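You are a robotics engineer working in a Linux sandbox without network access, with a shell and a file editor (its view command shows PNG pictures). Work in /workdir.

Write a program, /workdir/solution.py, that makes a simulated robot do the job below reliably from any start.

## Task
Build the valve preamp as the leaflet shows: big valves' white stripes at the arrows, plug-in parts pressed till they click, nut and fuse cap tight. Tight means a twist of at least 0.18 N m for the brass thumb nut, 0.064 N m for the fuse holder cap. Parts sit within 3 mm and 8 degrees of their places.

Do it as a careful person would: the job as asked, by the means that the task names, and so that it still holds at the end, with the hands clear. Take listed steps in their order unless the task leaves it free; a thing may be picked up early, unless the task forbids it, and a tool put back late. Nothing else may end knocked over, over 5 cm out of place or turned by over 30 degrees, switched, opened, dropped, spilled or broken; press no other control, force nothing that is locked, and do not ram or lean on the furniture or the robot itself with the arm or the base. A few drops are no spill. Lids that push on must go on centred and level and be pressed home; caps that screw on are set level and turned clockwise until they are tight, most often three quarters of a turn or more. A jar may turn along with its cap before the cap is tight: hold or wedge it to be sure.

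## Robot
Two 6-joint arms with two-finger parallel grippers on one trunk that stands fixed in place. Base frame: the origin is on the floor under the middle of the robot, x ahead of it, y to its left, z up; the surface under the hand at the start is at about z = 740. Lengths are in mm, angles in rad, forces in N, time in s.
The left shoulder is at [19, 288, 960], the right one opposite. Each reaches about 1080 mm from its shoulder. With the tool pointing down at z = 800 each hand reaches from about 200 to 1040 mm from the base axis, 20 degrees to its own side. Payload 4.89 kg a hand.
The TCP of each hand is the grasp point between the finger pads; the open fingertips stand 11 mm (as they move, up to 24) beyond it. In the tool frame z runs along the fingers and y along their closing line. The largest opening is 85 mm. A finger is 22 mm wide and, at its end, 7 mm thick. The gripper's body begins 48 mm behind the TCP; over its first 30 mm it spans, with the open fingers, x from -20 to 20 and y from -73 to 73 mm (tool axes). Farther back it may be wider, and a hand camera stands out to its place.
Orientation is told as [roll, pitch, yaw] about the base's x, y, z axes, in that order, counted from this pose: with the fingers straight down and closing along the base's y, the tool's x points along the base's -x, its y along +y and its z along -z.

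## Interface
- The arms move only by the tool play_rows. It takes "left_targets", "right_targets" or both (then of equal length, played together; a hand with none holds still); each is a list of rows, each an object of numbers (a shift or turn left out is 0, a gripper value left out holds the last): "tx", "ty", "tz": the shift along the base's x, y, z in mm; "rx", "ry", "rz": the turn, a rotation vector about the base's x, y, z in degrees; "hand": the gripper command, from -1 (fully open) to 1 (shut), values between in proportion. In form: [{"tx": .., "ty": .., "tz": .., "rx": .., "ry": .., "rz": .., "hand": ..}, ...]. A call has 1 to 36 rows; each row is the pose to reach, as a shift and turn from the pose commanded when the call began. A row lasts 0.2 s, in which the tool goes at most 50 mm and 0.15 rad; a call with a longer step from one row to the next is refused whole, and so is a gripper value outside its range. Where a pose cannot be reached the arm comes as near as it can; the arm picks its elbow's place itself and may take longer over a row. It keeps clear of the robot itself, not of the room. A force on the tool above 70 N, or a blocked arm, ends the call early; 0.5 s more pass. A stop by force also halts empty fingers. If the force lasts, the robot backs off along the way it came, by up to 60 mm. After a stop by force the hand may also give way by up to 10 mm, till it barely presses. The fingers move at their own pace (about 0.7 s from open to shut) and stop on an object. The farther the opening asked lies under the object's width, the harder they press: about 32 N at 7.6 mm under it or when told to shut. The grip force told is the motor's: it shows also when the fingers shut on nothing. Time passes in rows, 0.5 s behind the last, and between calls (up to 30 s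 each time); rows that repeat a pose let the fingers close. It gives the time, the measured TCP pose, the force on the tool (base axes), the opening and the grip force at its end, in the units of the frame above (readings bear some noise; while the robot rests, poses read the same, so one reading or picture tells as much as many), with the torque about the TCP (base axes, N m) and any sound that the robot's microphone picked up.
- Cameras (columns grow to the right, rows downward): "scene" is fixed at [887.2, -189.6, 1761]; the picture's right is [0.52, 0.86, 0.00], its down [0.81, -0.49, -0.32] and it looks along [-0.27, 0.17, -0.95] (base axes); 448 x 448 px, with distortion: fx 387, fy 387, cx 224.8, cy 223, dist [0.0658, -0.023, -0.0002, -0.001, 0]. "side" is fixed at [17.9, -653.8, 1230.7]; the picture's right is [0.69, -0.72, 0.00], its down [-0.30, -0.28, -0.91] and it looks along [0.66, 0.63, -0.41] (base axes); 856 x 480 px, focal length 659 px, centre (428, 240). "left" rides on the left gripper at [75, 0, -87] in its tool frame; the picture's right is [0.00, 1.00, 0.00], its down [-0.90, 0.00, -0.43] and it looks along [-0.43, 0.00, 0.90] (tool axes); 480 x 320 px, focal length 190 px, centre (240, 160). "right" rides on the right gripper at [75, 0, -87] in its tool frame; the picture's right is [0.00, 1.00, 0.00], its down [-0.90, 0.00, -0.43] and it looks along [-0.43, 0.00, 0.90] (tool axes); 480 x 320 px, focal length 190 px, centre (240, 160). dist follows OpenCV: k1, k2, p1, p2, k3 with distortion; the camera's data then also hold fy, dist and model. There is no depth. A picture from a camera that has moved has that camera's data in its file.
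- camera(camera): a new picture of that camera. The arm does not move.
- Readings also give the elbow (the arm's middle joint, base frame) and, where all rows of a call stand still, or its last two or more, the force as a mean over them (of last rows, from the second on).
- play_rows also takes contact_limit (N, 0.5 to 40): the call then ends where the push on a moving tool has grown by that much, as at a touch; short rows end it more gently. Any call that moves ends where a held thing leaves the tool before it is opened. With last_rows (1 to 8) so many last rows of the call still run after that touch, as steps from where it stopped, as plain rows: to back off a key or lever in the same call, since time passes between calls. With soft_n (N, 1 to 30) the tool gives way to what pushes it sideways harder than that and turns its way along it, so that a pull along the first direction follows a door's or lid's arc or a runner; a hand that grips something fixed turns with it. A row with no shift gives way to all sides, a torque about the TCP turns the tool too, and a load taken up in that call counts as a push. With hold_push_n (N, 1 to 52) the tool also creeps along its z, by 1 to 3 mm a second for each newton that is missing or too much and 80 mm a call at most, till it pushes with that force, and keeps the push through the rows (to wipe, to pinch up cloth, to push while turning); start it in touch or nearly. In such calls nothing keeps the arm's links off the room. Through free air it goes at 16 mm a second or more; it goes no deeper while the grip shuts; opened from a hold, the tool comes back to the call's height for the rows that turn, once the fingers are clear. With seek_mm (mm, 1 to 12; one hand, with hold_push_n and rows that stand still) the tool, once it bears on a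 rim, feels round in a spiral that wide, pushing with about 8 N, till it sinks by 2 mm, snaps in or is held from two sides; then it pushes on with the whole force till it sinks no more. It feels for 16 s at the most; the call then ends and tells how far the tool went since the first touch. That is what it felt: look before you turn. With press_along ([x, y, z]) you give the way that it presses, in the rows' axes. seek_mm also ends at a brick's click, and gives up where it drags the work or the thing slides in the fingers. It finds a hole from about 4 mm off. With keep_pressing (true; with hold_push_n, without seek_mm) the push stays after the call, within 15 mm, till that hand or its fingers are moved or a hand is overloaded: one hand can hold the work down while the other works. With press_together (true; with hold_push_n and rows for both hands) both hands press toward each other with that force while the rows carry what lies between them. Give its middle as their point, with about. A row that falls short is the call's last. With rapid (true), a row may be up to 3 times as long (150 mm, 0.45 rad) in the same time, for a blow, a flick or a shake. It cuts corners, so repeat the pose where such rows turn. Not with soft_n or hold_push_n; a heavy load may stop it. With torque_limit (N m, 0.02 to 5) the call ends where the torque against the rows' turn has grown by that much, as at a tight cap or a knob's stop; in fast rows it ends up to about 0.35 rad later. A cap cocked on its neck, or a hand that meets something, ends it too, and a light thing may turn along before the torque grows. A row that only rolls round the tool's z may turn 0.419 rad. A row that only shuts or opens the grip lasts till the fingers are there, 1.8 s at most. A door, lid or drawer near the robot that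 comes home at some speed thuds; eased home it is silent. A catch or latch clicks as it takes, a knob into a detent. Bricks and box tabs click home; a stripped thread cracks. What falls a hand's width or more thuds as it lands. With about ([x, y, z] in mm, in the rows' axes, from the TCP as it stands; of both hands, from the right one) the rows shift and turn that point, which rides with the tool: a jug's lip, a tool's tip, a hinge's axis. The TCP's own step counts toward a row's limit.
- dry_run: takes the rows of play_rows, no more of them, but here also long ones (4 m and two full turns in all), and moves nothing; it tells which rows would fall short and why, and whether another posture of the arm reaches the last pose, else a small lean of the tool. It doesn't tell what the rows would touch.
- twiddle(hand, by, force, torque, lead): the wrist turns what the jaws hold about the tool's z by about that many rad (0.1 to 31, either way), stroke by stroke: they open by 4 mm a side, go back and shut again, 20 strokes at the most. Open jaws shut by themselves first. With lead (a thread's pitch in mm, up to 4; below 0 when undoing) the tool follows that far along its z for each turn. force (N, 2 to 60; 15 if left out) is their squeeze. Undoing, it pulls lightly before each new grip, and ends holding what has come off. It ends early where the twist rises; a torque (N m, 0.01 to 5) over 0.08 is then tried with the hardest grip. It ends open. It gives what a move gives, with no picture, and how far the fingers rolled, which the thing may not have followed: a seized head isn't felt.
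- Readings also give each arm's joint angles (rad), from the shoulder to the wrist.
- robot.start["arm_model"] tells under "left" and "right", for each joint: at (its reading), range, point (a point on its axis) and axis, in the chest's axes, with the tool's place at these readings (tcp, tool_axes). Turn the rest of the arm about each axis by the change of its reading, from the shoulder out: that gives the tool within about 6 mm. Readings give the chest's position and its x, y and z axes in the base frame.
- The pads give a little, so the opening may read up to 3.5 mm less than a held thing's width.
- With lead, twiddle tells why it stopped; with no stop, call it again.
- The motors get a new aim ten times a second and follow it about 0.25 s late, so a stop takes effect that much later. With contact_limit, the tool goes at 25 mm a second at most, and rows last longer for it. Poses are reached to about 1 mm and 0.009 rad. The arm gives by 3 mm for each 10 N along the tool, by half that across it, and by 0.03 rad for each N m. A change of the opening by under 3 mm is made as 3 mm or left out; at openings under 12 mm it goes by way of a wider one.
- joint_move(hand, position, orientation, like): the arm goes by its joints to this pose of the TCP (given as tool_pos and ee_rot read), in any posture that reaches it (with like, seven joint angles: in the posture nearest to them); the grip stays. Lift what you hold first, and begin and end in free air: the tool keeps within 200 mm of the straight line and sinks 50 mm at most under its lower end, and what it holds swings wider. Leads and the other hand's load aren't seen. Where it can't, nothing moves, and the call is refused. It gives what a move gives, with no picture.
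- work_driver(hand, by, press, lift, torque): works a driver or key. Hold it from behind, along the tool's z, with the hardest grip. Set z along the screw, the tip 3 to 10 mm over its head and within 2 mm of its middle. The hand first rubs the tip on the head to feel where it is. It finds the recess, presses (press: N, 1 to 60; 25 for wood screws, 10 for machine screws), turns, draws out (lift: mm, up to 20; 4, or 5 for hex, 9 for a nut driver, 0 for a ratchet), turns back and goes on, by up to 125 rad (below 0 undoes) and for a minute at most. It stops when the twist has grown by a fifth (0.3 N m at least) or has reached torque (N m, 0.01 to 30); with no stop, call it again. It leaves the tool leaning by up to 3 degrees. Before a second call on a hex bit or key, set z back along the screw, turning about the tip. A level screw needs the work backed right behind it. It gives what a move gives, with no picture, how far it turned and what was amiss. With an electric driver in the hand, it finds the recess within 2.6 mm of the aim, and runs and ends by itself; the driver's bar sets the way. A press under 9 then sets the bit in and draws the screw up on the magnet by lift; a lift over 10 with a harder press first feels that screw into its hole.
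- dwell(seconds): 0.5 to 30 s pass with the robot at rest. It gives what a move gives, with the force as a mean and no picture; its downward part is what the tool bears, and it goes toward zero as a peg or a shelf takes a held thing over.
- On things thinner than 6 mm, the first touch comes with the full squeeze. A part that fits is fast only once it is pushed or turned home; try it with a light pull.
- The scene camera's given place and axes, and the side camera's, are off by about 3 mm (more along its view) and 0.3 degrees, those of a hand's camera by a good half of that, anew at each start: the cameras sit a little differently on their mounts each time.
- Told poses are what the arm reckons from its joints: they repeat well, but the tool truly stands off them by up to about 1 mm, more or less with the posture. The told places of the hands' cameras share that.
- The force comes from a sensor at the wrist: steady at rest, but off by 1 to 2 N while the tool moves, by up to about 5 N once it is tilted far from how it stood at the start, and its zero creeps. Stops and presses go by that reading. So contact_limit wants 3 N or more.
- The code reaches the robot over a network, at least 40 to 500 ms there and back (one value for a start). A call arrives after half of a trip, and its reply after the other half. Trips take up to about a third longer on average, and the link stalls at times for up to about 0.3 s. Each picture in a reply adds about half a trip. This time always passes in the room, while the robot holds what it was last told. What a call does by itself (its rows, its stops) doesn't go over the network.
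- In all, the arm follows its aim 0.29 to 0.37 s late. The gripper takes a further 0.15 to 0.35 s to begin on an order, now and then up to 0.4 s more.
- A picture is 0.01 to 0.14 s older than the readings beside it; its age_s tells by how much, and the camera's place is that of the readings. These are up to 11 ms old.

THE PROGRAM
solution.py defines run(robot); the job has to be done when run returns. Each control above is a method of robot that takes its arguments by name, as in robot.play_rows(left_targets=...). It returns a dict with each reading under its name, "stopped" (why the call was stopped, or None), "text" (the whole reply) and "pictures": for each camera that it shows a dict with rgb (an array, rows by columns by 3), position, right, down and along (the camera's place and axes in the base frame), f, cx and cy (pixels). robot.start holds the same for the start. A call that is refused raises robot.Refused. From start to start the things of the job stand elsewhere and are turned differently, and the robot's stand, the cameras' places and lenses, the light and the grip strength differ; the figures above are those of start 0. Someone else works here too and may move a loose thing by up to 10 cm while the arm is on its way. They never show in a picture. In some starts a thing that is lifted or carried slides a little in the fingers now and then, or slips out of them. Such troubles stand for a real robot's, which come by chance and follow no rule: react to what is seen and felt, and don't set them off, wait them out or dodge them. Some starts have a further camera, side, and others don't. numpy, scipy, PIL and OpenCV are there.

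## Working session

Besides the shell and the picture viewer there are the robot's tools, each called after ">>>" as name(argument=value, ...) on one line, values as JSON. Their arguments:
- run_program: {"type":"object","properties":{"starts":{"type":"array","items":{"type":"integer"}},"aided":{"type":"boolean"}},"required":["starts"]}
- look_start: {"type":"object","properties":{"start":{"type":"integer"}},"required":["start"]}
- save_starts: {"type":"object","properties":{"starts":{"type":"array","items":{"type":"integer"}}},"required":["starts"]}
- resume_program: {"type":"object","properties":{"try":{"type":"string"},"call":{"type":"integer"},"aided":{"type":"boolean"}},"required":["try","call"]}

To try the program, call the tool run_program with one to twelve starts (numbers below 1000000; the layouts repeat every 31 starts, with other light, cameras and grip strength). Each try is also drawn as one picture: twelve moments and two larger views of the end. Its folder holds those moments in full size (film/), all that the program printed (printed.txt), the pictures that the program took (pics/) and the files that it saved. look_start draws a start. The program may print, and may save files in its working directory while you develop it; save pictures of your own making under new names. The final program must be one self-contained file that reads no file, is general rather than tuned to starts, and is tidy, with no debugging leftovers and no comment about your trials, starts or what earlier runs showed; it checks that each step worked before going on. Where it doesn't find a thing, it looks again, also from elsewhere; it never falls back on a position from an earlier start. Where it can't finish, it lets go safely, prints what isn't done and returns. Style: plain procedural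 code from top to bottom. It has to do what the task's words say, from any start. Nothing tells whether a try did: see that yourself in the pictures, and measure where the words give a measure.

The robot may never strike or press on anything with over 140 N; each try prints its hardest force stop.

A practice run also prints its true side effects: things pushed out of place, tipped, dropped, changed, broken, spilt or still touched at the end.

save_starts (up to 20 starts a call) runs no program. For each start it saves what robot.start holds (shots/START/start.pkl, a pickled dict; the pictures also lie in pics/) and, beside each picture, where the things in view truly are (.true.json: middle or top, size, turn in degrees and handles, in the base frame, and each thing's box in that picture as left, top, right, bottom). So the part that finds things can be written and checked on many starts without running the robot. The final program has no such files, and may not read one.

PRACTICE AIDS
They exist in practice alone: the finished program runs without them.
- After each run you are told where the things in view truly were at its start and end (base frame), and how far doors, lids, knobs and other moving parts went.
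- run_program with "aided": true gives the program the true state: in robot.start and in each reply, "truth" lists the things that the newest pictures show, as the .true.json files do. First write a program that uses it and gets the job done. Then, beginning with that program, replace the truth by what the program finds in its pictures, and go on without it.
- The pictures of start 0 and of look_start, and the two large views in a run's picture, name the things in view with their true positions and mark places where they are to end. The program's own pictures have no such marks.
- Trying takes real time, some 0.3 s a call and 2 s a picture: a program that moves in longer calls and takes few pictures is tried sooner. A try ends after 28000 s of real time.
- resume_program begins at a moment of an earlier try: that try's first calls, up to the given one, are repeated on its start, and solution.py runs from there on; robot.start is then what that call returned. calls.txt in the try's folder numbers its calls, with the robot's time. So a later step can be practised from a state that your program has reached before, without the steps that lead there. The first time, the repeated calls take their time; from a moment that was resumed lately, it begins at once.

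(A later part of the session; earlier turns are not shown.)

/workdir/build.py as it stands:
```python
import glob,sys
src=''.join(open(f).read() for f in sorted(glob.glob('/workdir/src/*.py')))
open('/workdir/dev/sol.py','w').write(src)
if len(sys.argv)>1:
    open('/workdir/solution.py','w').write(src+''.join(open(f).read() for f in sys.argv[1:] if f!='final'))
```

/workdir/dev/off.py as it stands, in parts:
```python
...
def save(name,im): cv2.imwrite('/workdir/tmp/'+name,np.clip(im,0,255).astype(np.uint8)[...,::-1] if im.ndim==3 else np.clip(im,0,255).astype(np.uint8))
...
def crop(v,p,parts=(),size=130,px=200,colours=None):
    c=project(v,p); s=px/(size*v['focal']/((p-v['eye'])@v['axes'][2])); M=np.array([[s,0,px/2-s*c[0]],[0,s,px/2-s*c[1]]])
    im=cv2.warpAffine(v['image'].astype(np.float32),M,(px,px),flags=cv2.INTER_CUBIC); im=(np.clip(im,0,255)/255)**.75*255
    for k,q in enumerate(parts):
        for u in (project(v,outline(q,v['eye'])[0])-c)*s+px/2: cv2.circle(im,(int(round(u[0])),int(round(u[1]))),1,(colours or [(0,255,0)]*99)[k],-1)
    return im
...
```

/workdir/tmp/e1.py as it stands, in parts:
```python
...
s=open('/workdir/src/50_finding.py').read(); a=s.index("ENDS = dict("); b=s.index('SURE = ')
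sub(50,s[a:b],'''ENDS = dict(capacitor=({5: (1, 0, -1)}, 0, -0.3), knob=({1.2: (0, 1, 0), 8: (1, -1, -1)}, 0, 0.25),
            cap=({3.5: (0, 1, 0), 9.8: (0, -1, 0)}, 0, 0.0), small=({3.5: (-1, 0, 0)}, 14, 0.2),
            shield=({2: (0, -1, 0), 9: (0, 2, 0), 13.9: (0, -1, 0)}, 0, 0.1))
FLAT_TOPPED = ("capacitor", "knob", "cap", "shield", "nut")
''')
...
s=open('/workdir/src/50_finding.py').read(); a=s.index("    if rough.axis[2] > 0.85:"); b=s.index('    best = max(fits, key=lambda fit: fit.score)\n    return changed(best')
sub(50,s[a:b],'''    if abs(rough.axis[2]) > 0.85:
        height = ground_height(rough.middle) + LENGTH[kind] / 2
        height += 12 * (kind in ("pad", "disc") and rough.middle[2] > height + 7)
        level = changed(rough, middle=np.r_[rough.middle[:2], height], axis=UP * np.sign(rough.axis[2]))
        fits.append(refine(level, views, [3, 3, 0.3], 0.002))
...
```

View /workdir/tmp/a.png

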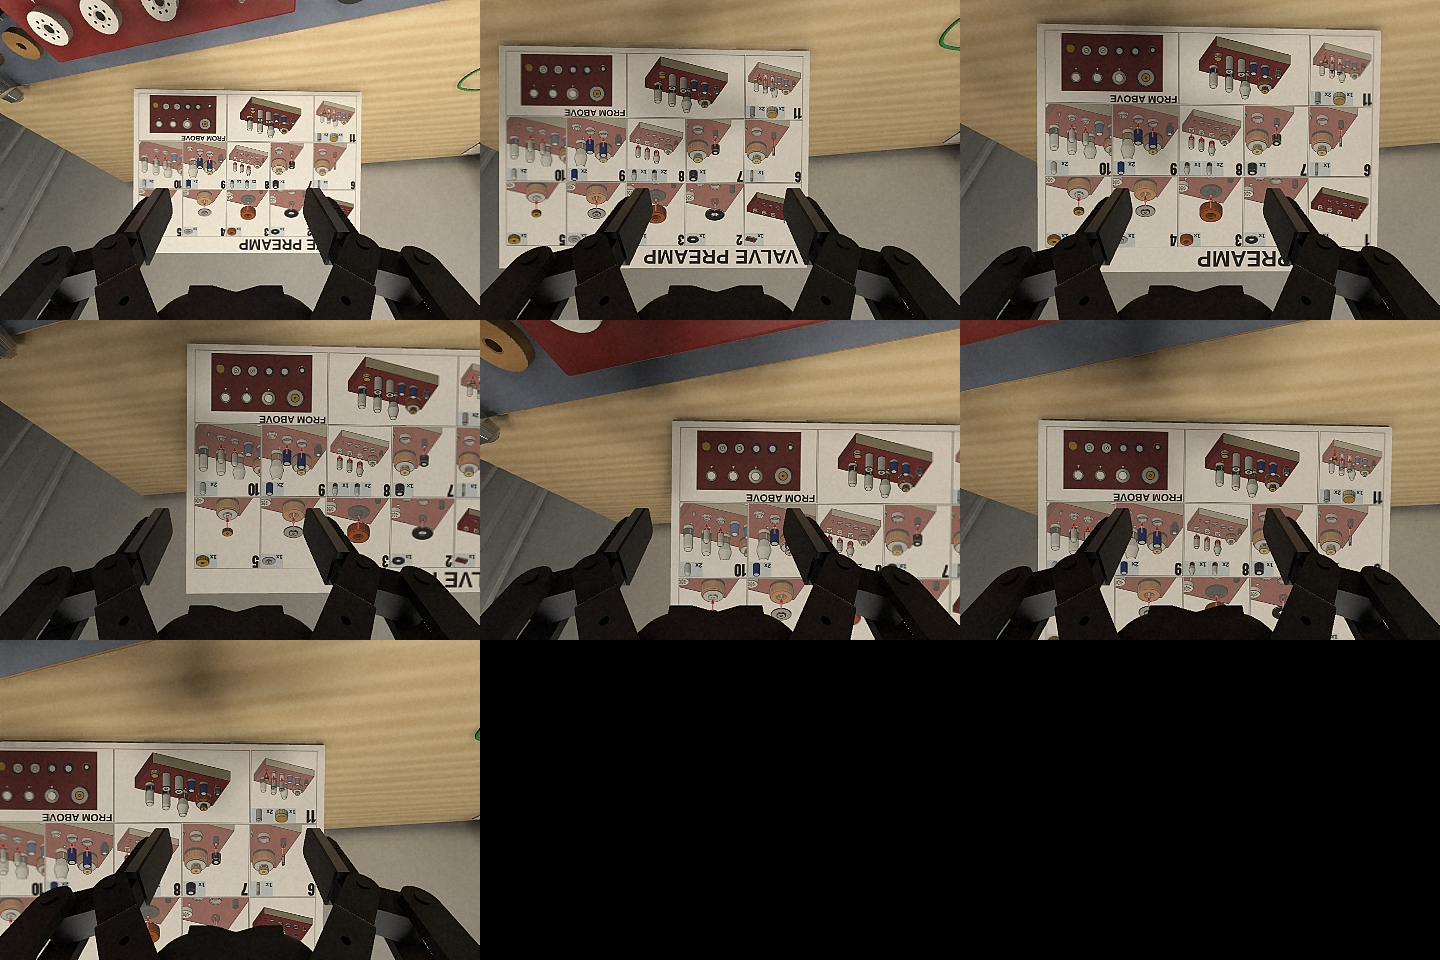

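```bash
cd /workdir && python3 build.py final && python3 -m pyflakes solution.py 2>&1 | head; python3 -c "import ast;ast.parse(open('solution.py').read())"; wc solution.py; head -5 runs/018_start162/calls.txt | cut -c1-300; ls runs/018_start162/pics | wc -l; free -m; df -h /workdir | tail -1; du -sh runs; cp -r src tmp/src_020
```

```text
python3.13: No module named pyflakes
 1847 11613 89718 solution.py
1 2.4 s play_rows
2 4.5 s play_rows
3 4.6 s camera
4 6.8 s play_rows
5 7.0 s camera
472
               total        used        free      shared  buff/cache   available
Mem:            3984         363        3625          13         238        3620
Swap:              0           0           0
/dev/vda        252G   12G   70G  15% /
8.3G	runs
```

>>> run_program(starts=[1000,1001,1002,1003,1004,1005,1006,1007], aided=false)

```text
start 1000: the program ran to its end; ended at 1515 s after 891 calls; force stops 0; side effects: none; picture: runs/021_start1000/film.png
truly, at the start (base frame, mm): preamp chassis middle [470.0, -57.0, 800.0], turned -91.0 degrees; rubber transformer pad middle [549.0, 161.0, 763.0], turned -91.0 degrees; ring transformer middle [468.0, 347.0, 764.0], turned -143.0 degrees; steel clamp disc middle [551.0, 261.0, 764.0], turned -91.0 degrees; cartridge fuse middle [331.0, 35.0, 765.0], turned -91.0 degrees; brass thumb nut middle [363.0, 313.0, 755.0], turned 86.0 degrees; rectifier valve middle [589.0, -335.0, 769.0], turned 5.0 degrees; output valve middle [474.0, -256.0, 764.0], turned -144.0 degrees; output valve middle [491.0, -407.0, 764.0], turned -16.0 degrees; small input valve middle [433.0, -305.0, 777.0], turned 77.0 degrees; valve shield middle [306.0, -343.0, 780.0], turned -109.0 degrees; small input valve middle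 [401.0, -385.0, 777.0], turned 139.0 degrees; valve shield middle [591.0, -412.0, 780.0], turned 22.0 degrees; filter capacitor middle [236.0, 101.0, 752.0], turned 90.0 degrees; filter capacitor middle [352.0, 186.0, 771.0], turned 92.0 degrees; fuse holder cap middle [250.0, -74.0, 751.0], turned -80.0 degrees
truly, at the end (base frame, mm): preamp chassis middle [470.0, -57.0, 800.0], turned -91.0 degrees; rubber transformer pad middle [515.0, 42.0, 799.0], turned -138.0 degrees; ring transformer middle [515.0, 42.0, 816.0], turned 156.0 degrees; steel clamp disc middle [515.0, 42.0, 834.0], turned -152.0 degrees; cartridge fuse middle [433.0, 64.0, 813.0], turned -123.0 degrees; brass thumb nut middle [515.0, 42.0, 843.0], turned 58.0 degrees; rectifier valve middle [515.0, -38.0, 850.0], turned -91.0 degrees; output valve middle [512.0, -166.0, 843.0], turned -90.0 degrees; output valve middle [514.0, -103.0, 843.0], turned -91.0 degrees; small input valve middle [433.0, -133.0, 827.0], turned 121.0 degrees; valve shield middle [434.0, -84.0, 828.0], turned -110.0 degrees; small input valve middle [434.0, -84.0, 827.0], turned -131.0 degrees; valve shield middle [433.0, -133.0, 828.0], turned 90.0 degrees; filter capacitor middle [435.0, -35.0, 819.0], turned 115.0 degrees; filter capacitor middle [436.0, 12.0, 819.0], turned 28.0 degrees; fuse holder cap middle [432.0, 64.0, 821.0], turned -3.0 degrees
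the nut slipped out of the fingers
the rectifier has moved
the preamp is built

start 1001: the program ran to its end; ended at 1366 s after 771 calls; force stops 0; side effects: none; picture: runs/021_start1001/film.png
truly, at the start (base frame, mm): preamp chassis middle [515.0, -60.0, 800.0], turned -90.0 degrees; rubber transformer pad middle [590.0, 160.0, 763.0], turned -90.0 degrees; ring transformer middle [324.0, 160.0, 764.0], turned 41.0 degrees; steel clamp disc middle [590.0, 260.0, 764.0], turned -90.0 degrees; cartridge fuse middle [375.0, 30.0, 765.0], turned -90.0 degrees; brass thumb nut middle [437.0, 316.0, 755.0], turned 0.0 degrees; rectifier valve middle [585.0, -350.0, 802.0], turned -50.0 degrees; output valve middle [748.0, -332.0, 755.0], turned -12.0 degrees; output valve middle [646.0, -416.0, 763.0], turned -110.0 degrees; small input valve middle [505.0, -252.0, 777.0], turned 119.0 degrees; valve shield middle [318.0, -254.0, 780.0], turned 4.0 degrees; small input valve middle [512.0, -369.0, 777.0], turned -76.0 degrees; valve shield middle [334.0, -75.0, 780.0], turned 173.0 degrees; filter capacitor middle [516.0, 285.0, 771.0], turned 71.0 degrees; filter capacitor middle [644.0, 129.0, 771.0], turned 101.0 degrees; fuse holder cap middle [346.0, -30.0, 761.0], turned 136.0 degrees
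truly, at the end (base frame, mm): preamp chassis middle [515.0, -59.0, 800.0], turned -90.0 degrees; rubber transformer pad middle [558.0, 41.0, 799.0], turned -136.0 degrees; ring transformer middle [559.0, 40.0, 816.0], turned -19.0 degrees; steel clamp disc middle [558.0, 41.0, 834.0], turned -149.0 degrees; cartridge fuse middle [475.0, 61.0, 813.0], turned -120.0 degrees; brass thumb nut middle [558.0, 41.0, 843.0], turned -82.0 degrees; rectifier valve middle [560.0, -39.0, 850.0], turned -90.0 degrees; output valve middle [560.0, -104.0, 843.0], turned -89.0 degrees; output valve middle [560.0, -167.0, 843.0], turned -90.0 degrees; small input valve middle [480.0, -137.0, 827.0], turned 164.0 degrees; valve shield middle [480.0, -137.0, 828.0], turned -12.0 degrees; small input valve middle [480.0, -88.0, 827.0], turned -16.0 degrees; valve shield middle [480.0, -88.0, 828.0], turned -122.0 degrees; filter capacitor middle [480.0, 8.0, 819.0], turned 11.0 degrees; filter capacitor middle [480.0, -39.0, 819.0], turned 26.0 degrees; fuse holder cap middle [475.0, 60.0, 821.0], turned 57.0 degrees
the preamp is built

start 1002: the program ran to its end; ended at 1362 s after 769 calls; force stops 0; side effects: none; picture: runs/021_start1002/film.png
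truly, at the start (base frame, mm): preamp chassis middle [512.0, 67.0, 800.0], turned -94.0 degrees; rubber transformer pad middle [540.0, 310.0, 763.0], turned -90.0 degrees; ring transformer middle [259.0, 109.0, 763.0], turned -109.0 degrees; steel clamp disc middle [540.0, 410.0, 764.0], turned -90.0 degrees; cartridge fuse middle [325.0, 180.0, 765.0], turned -90.0 degrees; brass thumb nut middle [409.0, 450.0, 755.0], turned -59.0 degrees; rectifier valve middle [570.0, -190.0, 768.0], turned 38.0 degrees; output valve middle [612.0, -132.0, 761.0], turned -92.0 degrees; output valve middle [601.0, -258.0, 785.0], turned 98.0 degrees; small input valve middle [487.0, -170.0, 777.0], turned -113.0 degrees; valve shield middle [414.0, -239.0, 780.0], turned 164.0 degrees; small input valve middle [475.0, -234.0, 777.0], turned -72.0 degrees; valve shield middle [300.0, 9.0, 780.0], turned -70.0 degrees; filter capacitor middle [360.0, 173.0, 771.0], turned 66.0 degrees; filter capacitor middle [286.0, 430.0, 771.0], turned -131.0 degrees; fuse holder cap middle [372.0, 94.0, 761.0], turned 3.0 degrees
truly, at the end (base frame, mm): preamp chassis middle [512.0, 68.0, 800.0], turned -94.0 degrees; rubber transformer pad middle [562.0, 164.0, 799.0], turned -139.0 degrees; ring transformer middle [561.0, 165.0, 816.0], turned -99.0 degrees; steel clamp disc middle [561.0, 165.0, 834.0], turned -139.0 degrees; cartridge fuse middle [480.0, 190.0, 813.0], turned -38.0 degrees; brass thumb nut middle [562.0, 164.0, 843.0], turned -162.0 degrees; rectifier valve middle [558.0, 84.0, 850.0], turned -93.0 degrees; output valve middle [549.0, -43.0, 843.0], turned -93.0 degrees; output valve middle [554.0, 20.0, 843.0], turned -94.0 degrees; small input valve middle [475.0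, 42.0, 827.0], turned -59.0 degrees; valve shield middle [475.0, 42.0, 828.0], turned -125.0 degrees; small input valve middle [471.0, -7.0, 827.0], turned -18.0 degrees; valve shield middle [471.0, -7.0, 828.0], turned -121.0 degrees; filter capacitor middle [482.0, 138.0, 819.0], turned 16.0 degrees; filter capacitor middle [478.0, 91.0, 819.0], turned 179.0 degrees; fuse holder cap middle [480.0, 190.0, 821.0], turned -37.0 degrees
the preamp is built

start 1003: the program ran to its end; ended at 1377 s after 783 calls; force stops 0; side effects: none; picture: runs/021_start1003/film.png
truly, at the start (base frame, mm): preamp chassis middle [513.0, -46.0, 800.0], turned -92.0 degrees; rubber transformer pad middle [594.0, 172.0, 763.0], turned -92.0 degrees; ring transformer middle [494.0, 215.0, 764.0], turned 104.0 degrees; steel clamp disc middle [597.0, 272.0, 764.0], turned -92.0 degrees; cartridge fuse middle [376.0, 48.0, 765.0], turned -92.0 degrees; brass thumb nut middle [397.0, 269.0, 755.0], turned 37.0 degrees; rectifier valve middle [533.0, -318.0, 768.0], turned 139.0 degrees; output valve middle [646.0, -250.0, 785.0], turned 24.0 degrees; output valve middle [555.0, -481.0, 785.0], turned 16.0 degrees; small input valve middle [539.0, -241.0, 759.0], turned 113.0 degrees; valve shield middle [328.0, 53.0, 780.0], turned -11.0 degrees; small input valve middle [459.0, -360.0, 777.0], turned -169.0 degrees; valve shield middle [326.0, -185.0, 780.0], turned 118.0 degrees; filter capacitor middle [681.0, -19.0, 752.0], turned 90.0 degrees; filter capacitor middle [586.0, 345.0, 771.0], turned -38.0 degrees; fuse holder cap middle [324.0, 1.0, 761.0], turned -68.0 degrees
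truly, at the end (base frame, mm): preamp chassis middle [513.0, -45.0, 800.0], turned -92.0 degrees; rubber transformer pad middle [559.0, 53.0, 799.0], turned -123.0 degrees; ring transformer middle [559.0, 53.0, 816.0], turned 56.0 degrees; steel clamp disc middle [559.0, 54.0, 834.0], turned -138.0 degrees; cartridge fuse middle [476.0, 76.0, 813.0], turned -124.0 degrees; brass thumb nut middle [559.0, 53.0, 843.0], turned -49.0 degrees; rectifier valve middle [559.0, -27.0, 850.0], turned -91.0 degrees; output valve middle [555.0, -155.0, 843.0], turned -92.0 degrees; output valve middle [557.0, -92.0, 843.0], turned -91.0 degrees; small input valve middle [476.0, -121.0, 827.0], turned -133.0 degrees; valve shield middle [476.0, -121.0, 828.0], turned -87.0 degrees; small input valve middle [478.0, -72.0, 827.0], turned -81.0 degrees; valve shield middle [478.0, -72.0, 828.0], turned 147.0 degrees; filter capacitor middle [479.0, -23.0, 819.0], turned -97.0 degrees; filter capacitor middle [480.0, 24.0, 819.0], turned -100.0 degrees; fuse holder cap middle [477.0, 76.0, 821.0], turned -156.0 degrees
the preamp is built

start 1004: the program ran to its end; ended at 1293 s after 759 calls; force stops 0; side effects: none; picture: runs/021_start1004/film.png
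truly, at the start (base frame, mm): preamp chassis middle [671.0, 4.0, 800.0], turned -90.0 degrees; rubber transformer pad middle [744.0, 224.0, 763.0], turned -90.0 degrees; ring transformer middle [607.0, 230.0, 764.0], turned -137.0 degrees; steel clamp disc middle [744.0, 324.0, 764.0], turned -90.0 degrees; cartridge fuse middle [531.0, 92.0, 765.0], turned -90.0 degrees; brass thumb nut middle [637.0, 379.0, 755.0], turned -140.0 degrees; rectifier valve middle [774.0, -332.0, 768.0], turned -112.0 degrees; output valve middle [685.0, -187.0, 764.0], turned 58.0 degrees; output valve middle [754.0, -425.0, 785.0], turned 170.0 degrees; small input valve middle [607.0, -232.0, 777.0], turned -180.0 degrees; valve shield middle [616.0, -187.0, 780.0], turned -120.0 degrees; small input valve middle [665.0, -322.0, 777.0], turned -54.0 degrees; valve shield middle [521.0, -309.0, 780.0], turned 46.0 degrees; filter capacitor middle [498.0, 326.0, 771.0], turned 101.0 degrees; filter capacitor middle [645.0, 311.0, 771.0], turned -86.0 degrees; fuse holder cap middle [550.0, -3.0, 761.0], turned -127.0 degrees
truly, at the end (base frame, mm): preamp chassis middle [671.0, 4.0, 800.0], turned -89.0 degrees; rubber transformer pad middle [713.0, 104.0, 799.0], turned -120.0 degrees; ring transformer middle [713.0, 104.0, 816.0], turned -166.0 degrees; steel clamp disc middle [713.0, 104.0, 834.0], turned -133.0 degrees; brass thumb nut middle [713.0, 104.0, 843.0], turned 142.0 degrees; rectifier valve middle [716.0, 24.0, 850.0], turned -90.0 degrees; output valve middle [717.0, -104.0, 843.0], turned -90.0 degrees; output valve middle [717.0, -41.0, 843.0], turned -89.0 degrees; small input valve middle [637.0, -74.0, 827.0], turned -104.0 degrees; valve shield middle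 [637.0, -74.0, 828.0], turned -60.0 degrees; small input valve middle [637.0, -25.0, 827.0], turned 22.0 degrees; valve shield middle [637.0, -25.0, 828.0], turned 106.0 degrees; filter capacitor middle [636.0, 24.0, 819.0], turned 12.0 degrees; filter capacitor middle [636.0, 71.0, 819.0], turned -131.0 degrees; fuse holder cap middle [630.0, 123.0, 821.0], turned -86.0 degrees; large gain knob middle [633.0, -121.0, 810.0], turned 158.0 degrees
the preamp is built

start 1005: the program ran to its end; ended at 1603 s after 763 calls; force stops 0; side effects: none; picture: runs/021_start1005/film.png
truly, at the start (base frame, mm): preamp chassis middle [491.0, 56.0, 800.0], turned 97.0 degrees; rubber transformer pad middle [540.0, 260.0, 763.0], turned -90.0 degrees; ring transformer middle [497.0, 450.0, 764.0], turned 158.0 degrees; steel clamp disc middle [540.0, 360.0, 764.0], turned -90.0 degrees; cartridge fuse middle [325.0, 130.0, 765.0], turned -90.0 degrees; brass thumb nut middle [384.0, 392.0, 755.0], turned 43.0 degrees; rectifier valve middle [663.0, -261.0, 759.0], turned -26.0 degrees; output valve middle [605.0, -173.0, 785.0], turned -35.0 degrees; output valve middle [655.0, -336.0, 755.0], turned -143.0 degrees; small input valve middle [525.0, -211.0, 777.0], turned -1.0 degrees; valve shield middle [385.0, -360.0, 780.0], turned -167.0 degrees; small input valve middle [476.0, -236.0, 777.0], turned -120.0 degrees; valve shield middle [304.0, -150.0, 780.0], turned -73.0 degrees; filter capacitor middle [469.0, 276.0, 771.0], turned -34.0 degrees; filter capacitor middle [385.0, 440.0, 771.0], turned 173.0 degrees; fuse holder cap middle [328.0, 82.0, 761.0], turned 167.0 degrees
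truly, at the end (base frame, mm): preamp chassis middle [492.0, 56.0, 800.0], turned 97.0 degrees; rubber transformer pad middle [461.0, -49.0, 799.0], turned 174.0 degrees; ring transformer middle [461.0, -50.0, 816.0], turned 74.0 degrees; steel clamp disc middle [461.0, -49.0, 834.0], turned -150.0 degrees; cartridge fuse middle [545.0, -59.0, 813.0], turned -127.0 degrees; brass thumb nut middle [461.0, -49.0, 843.0], turned 34.0 degrees; rectifier valve middle [449.0, 30.0, 850.0], turned 96.0 degrees; output valve middle [434.0, 157.0, 843.0], turned 97.0 degrees; output valve middle [442.0, 95.0, 843.0], turned 97.0 degrees; small input valve middle [523.0, 88.0, 827.0], turned 52.0 degrees; valve shield middle [517.0, 136.0, 828.0], turned -55.0 degrees; small input valve middle [517.0, 136.0, 827.0], turned -53.0 degrees; valve shield middle [523.0, 88.0, 828.0], turned 8.0 degrees; filter capacitor middle [535.0, -8.0, 819.0], turned -87.0 degrees; filter capacitor middle [529.0, 39.0, 819.0], turned -171.0 degrees; fuse holder cap middle [546.0, -59.0, 821.0], turned 119.0 degrees
the preamp is built

start 1006: the program ran to its end; ended at 1340 s after 798 calls; force stops 0; side effects: none; picture: runs/021_start1006/film.png
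truly, at the start (base frame, mm): preamp chassis middle [549.0, 95.0, 800.0], turned -91.0 degrees; rubber transformer pad middle [627.0, 315.0, 763.0], turned -91.0 degrees; ring transformer middle [493.0, 301.0, 764.0], turned 19.0 degrees; steel clamp disc middle [628.0, 415.0, 764.0], turned -91.0 degrees; cartridge fuse middle [410.0, 187.0, 765.0], turned -91.0 degrees; brass thumb nut middle [488.0, 461.0, 755.0], turned 85.0 degrees; rectifier valve middle [661.0, -172.0, 769.0], turned -158.0 degrees; output valve middle [584.0, -124.0, 764.0], turned 176.0 degrees; output valve middle [626.0, -331.0, 764.0], turned 34.0 degrees; small input valve middle [468.0, -109.0, 777.0], turned -21.0 degrees; valve shield middle [357.0, 45.0, 780.0], turned -120.0 degrees; small input valve middle [465.0, -227.0, 777.0], turned -150.0 degrees; valve shield middle [673.0, -37.0, 780.0], turned -75.0 degrees; filter capacitor middle [360.0, 140.0, 771.0], turned -65.0 degrees; filter capacitor middle [667.0, 179.0, 771.0], turned 128.0 degrees; fuse holder cap middle [428.0, 148.0, 761.0], turned -114.0 degrees
truly, at the end (base frame, mm): preamp chassis middle [550.0, 95.0, 800.0], turned -91.0 degrees; rubber transformer pad middle [594.0, 195.0, 799.0], turned -136.0 degrees; ring transformer middle [594.0, 196.0, 816.0], turned -36.0 degrees; steel clamp disc middle [594.0, 195.0, 834.0], turned -136.0 degrees; cartridge fuse middle [511.0, 216.0, 813.0], turned -136.0 degrees; brass thumb nut middle [594.0, 195.0, 843.0], turned -2.0 degrees; rectifier valve middle [595.0, 115.0, 850.0], turned -90.0 degrees; output valve middle [594.0, -13.0, 843.0], turned -91.0 degrees; output valve middle [594.0, 50.0, 843.0], turned -90.0 degrees; small input valve middle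 [514.0, 19.0, 827.0], turned 11.0 degrees; valve shield middle [515.0, 68.0, 828.0], turned -120.0 degrees; small input valve middle [515.0, 68.0, 827.0], turned -91.0 degrees; valve shield middle [514.0, 19.0, 828.0], turned -46.0 degrees; filter capacitor middle [515.0, 117.0, 819.0], turned -125.0 degrees; filter capacitor middle [516.0, 164.0, 819.0], turned 112.0 degrees; fuse holder cap middle [511.0, 216.0, 821.0], turned -134.0 degrees
the preamp is built

start 1007: the program ran to its end; ended at 1414 s after 805 calls; force stops 0; side effects: none; picture: runs/021_start1007/film.png
truly, at the start (base frame, mm): preamp chassis middle [465.0, -110.0, 800.0], turned -90.0 degrees; rubber transformer pad middle [540.0, 110.0, 763.0], turned -90.0 degrees; ring transformer middle [313.0, -104.0, 764.0], turned -98.0 degrees; steel clamp disc middle [540.0, 210.0, 764.0], turned -90.0 degrees; cartridge fuse middle [325.0, -20.0, 765.0], turned -90.0 degrees; brass thumb nut middle [467.0, 176.0, 755.0], turned 26.0 degrees; rectifier valve middle [535.0, -400.0, 802.0], turned -50.0 degrees; output valve middle [605.0, -358.0, 785.0], turned 19.0 degrees; output valve middle [476.0, -491.0, 764.0], turned -56.0 degrees; small input valve middle [407.0, -300.0, 777.0], turned 135.0 degrees; valve shield middle [330.0, -379.0, 780.0], turned -64.0 degrees; small input valve middle [428.0, -424.0, 777.0], turned 87.0 degrees; valve shield middle [322.0, -472.0, 780.0], turned 178.0 degrees; filter capacitor middle [450.0, 252.0, 771.0], turned 177.0 degrees; filter capacitor middle [322.0, 244.0, 771.0], turned 40.0 degrees; fuse holder cap middle [239.0, -120.0, 751.0], turned 79.0 degrees
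truly, at the end (base frame, mm): preamp chassis middle [465.0, -110.0, 800.0], turned -90.0 degrees; rubber transformer pad middle [508.0, -10.0, 799.0], turned -136.0 degrees; ring transformer middle [509.0, -9.0, 816.0], turned -52.0 degrees; steel clamp disc middle [509.0, -9.0, 834.0], turned -136.0 degrees; cartridge fuse middle [426.0, 11.0, 813.0], turned -57.0 degrees; brass thumb nut middle [509.0, -10.0, 843.0], turned -68.0 degrees; rectifier valve middle [510.0, -90.0, 850.0], turned -90.0 degrees; output valve middle [510.0, -155.0, 843.0], turned -90.0 degrees; output valve middle [510.0, -218.0, 843.0], turned -90.0 degrees; small input valve middle [430.0, -138.0, 827.0], turned 165.0 degrees; valve shield middle [430.0, -138.0, 828.0], turned -61.0 degrees; small input valve middle [430.0, -187.0, 827.0], turned 150.0 degrees; valve shield middle [430.0, -187.0, 828.0], turned -74.0 degrees; filter capacitor middle [430.0, -89.0, 819.0], turned 87.0 degrees; filter capacitor middle [431.0, -42.0, 819.0], turned 40.0 degrees; fuse holder cap middle [426.0, 11.0, 821.0], turned 49.0 degrees
the output did not go home
the preamp is built
```

```bash
cd /workdir; ls runs/021_start1004/film; ls runs/021_start1004/pics | tail -6; cat runs/021_start1004/pics/$(ls runs/021_start1004/pics | grep json | tail -1) | head -30 | tr -d ' \n'; echo; ls runs/021_start1004
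```

```text
00_0s.png
01_37s.png
02_103s.png
03_150s.png
04_208s.png
05_295s.png
06_369s.png
07_559s.png
08_768s.png
09_952s.png
10_1113s.png
11_1293s.png
797_left.json
797_left.png
801_right.json
801_right.png
812_right.json
812_right.png
{"position":[580.2,-128.2,997.9],"right":[-0.7097,0.7045,-0.0026],"down":[0.6347,0.641,0.4316],"along":[0.3058,0.3047,-0.902],"f":189.9,"cx":240.0,"cy":160.0,"age_s":0.04}
calls.txt
film
film.png
pics
printed.txt
solution.py
```

```bash
cd /workdir && cat > dev/ends_sheet.py <<'E'
import sys,glob,re,os
from PIL import Image,ImageDraw
dirs=sorted(glob.glob('/workdir/runs/%s_start*'%sys.argv[1]),key=lambda d:int(d.split('start')[-1]))
cols=4; s=Image.new('RGB',(400*cols,290*((len(dirs)+cols-1)//cols)))
for k,d in enumerate(dirs):
    f=max(glob.glob(d+'/pics/*.png'),key=lambda f:int(os.path.basename(f).split('_')[0]))
    im=Image.open(f).convert('RGB').crop((40,0,440,290)); ImageDraw.Draw(im).text((4,4),d.split('start')[-1],fill=(255,255,0))
    s.paste(im,(400*(k%cols),290*(k//cols)))
s.save('/workdir/tmp/a.png')
E
python3 dev/ends_sheet.py 021; grep -n twiddle runs/021_start1004/calls.txt; ls runs/021_start1004/pics | grep png | sort -n | sed -n 60,100p | tr '\n' ' '
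```

```text
215:215 364.2 s twiddle
287:287 523.9 s twiddle
288:288 559.5 s twiddle
148_left.png 150_left.png 154_left.png 162_left.png 171_left.png 175_left.png 177_left.png 179_left.png 183_left.png 188_left.png 198_left.png 251_left.png 254_left.png 256_left.png 260_left.png 263_left.png 272_right.png 274_right.png 276_right.png 278_right.png 283_left.png 289_left.png 293_right.png 295_right.png 297_right.png 303_right.png 310_right.png 321_right.png 331_right.png 333_right.png 335_right.png 337_right.png 342_right.png 352_left.png 354_left.png 356_left.png 358_left.png 373_right.png 375_right.png 377_right.png 379_right.png 
```

View /workdir/tmp/a.png

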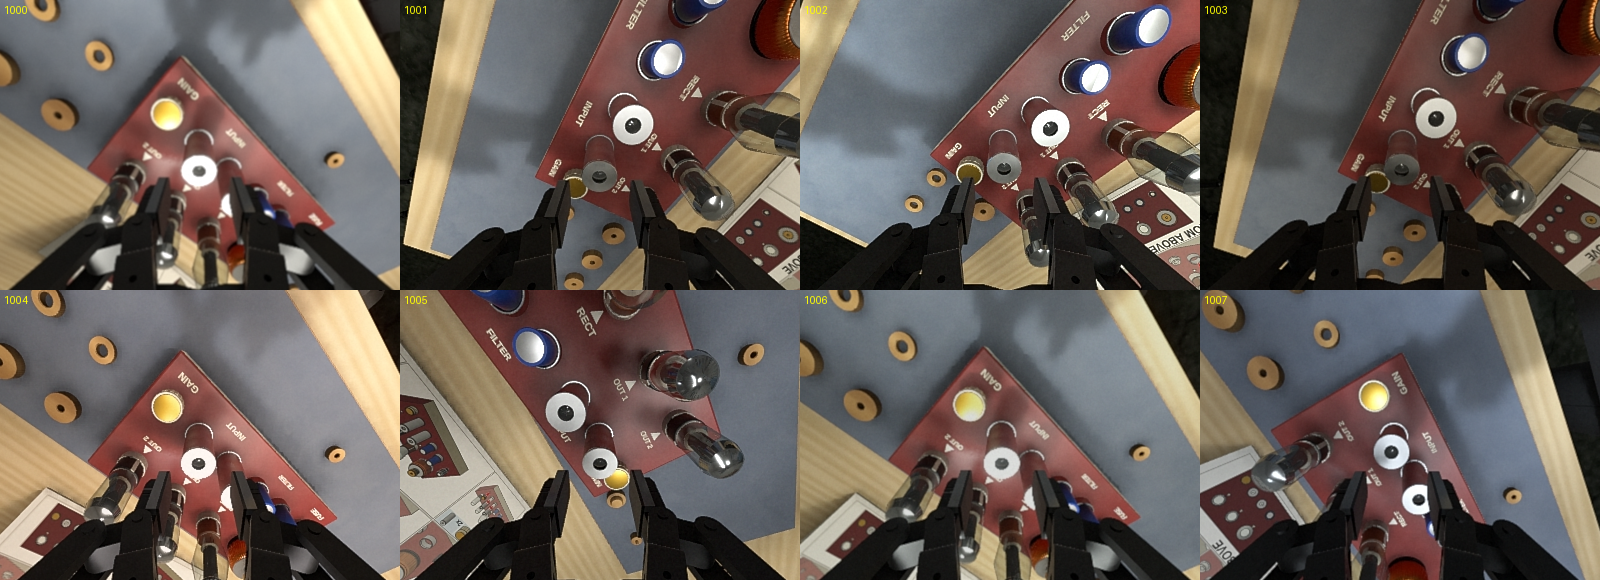

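```bash
cd /workdir && python3 -c "
from PIL import Image
fs=['251_left','263_left','272_right','283_left','289_left','293_right']
s=Image.new('RGB',(1440,640))
for k,f in enumerate(fs): s.paste(Image.open(f'runs/021_start1004/pics/{f}.png').convert('RGB'),((k%3)*480,(k//3)*320))
s.save('tmp/b.png')"; sed -n 205,292p runs/021_start1004/calls.txt | grep -v play_rows | tr '\n' ';'
```

```text
215 364.2 s twiddle;218 366.8 s camera;220 369.1 s camera;222 371.4 s camera;226 375.6 s camera;227 379.7 s dry_run;229 381.9 s camera;237 397.3 s camera;239 399.8 s camera;241 402.2 s camera;243 404.7 s camera;247 413.5 s camera;253 420.8 s camera;257 428.2 s camera;259 430.3 s camera;261 432.1 s camera;262 440.3 s dry_run;266 445.2 s camera;273 456.4 s camera;283 475.1 s camera;287 523.9 s twiddle;288 559.5 s twiddle;291 562.8 s camera;
```

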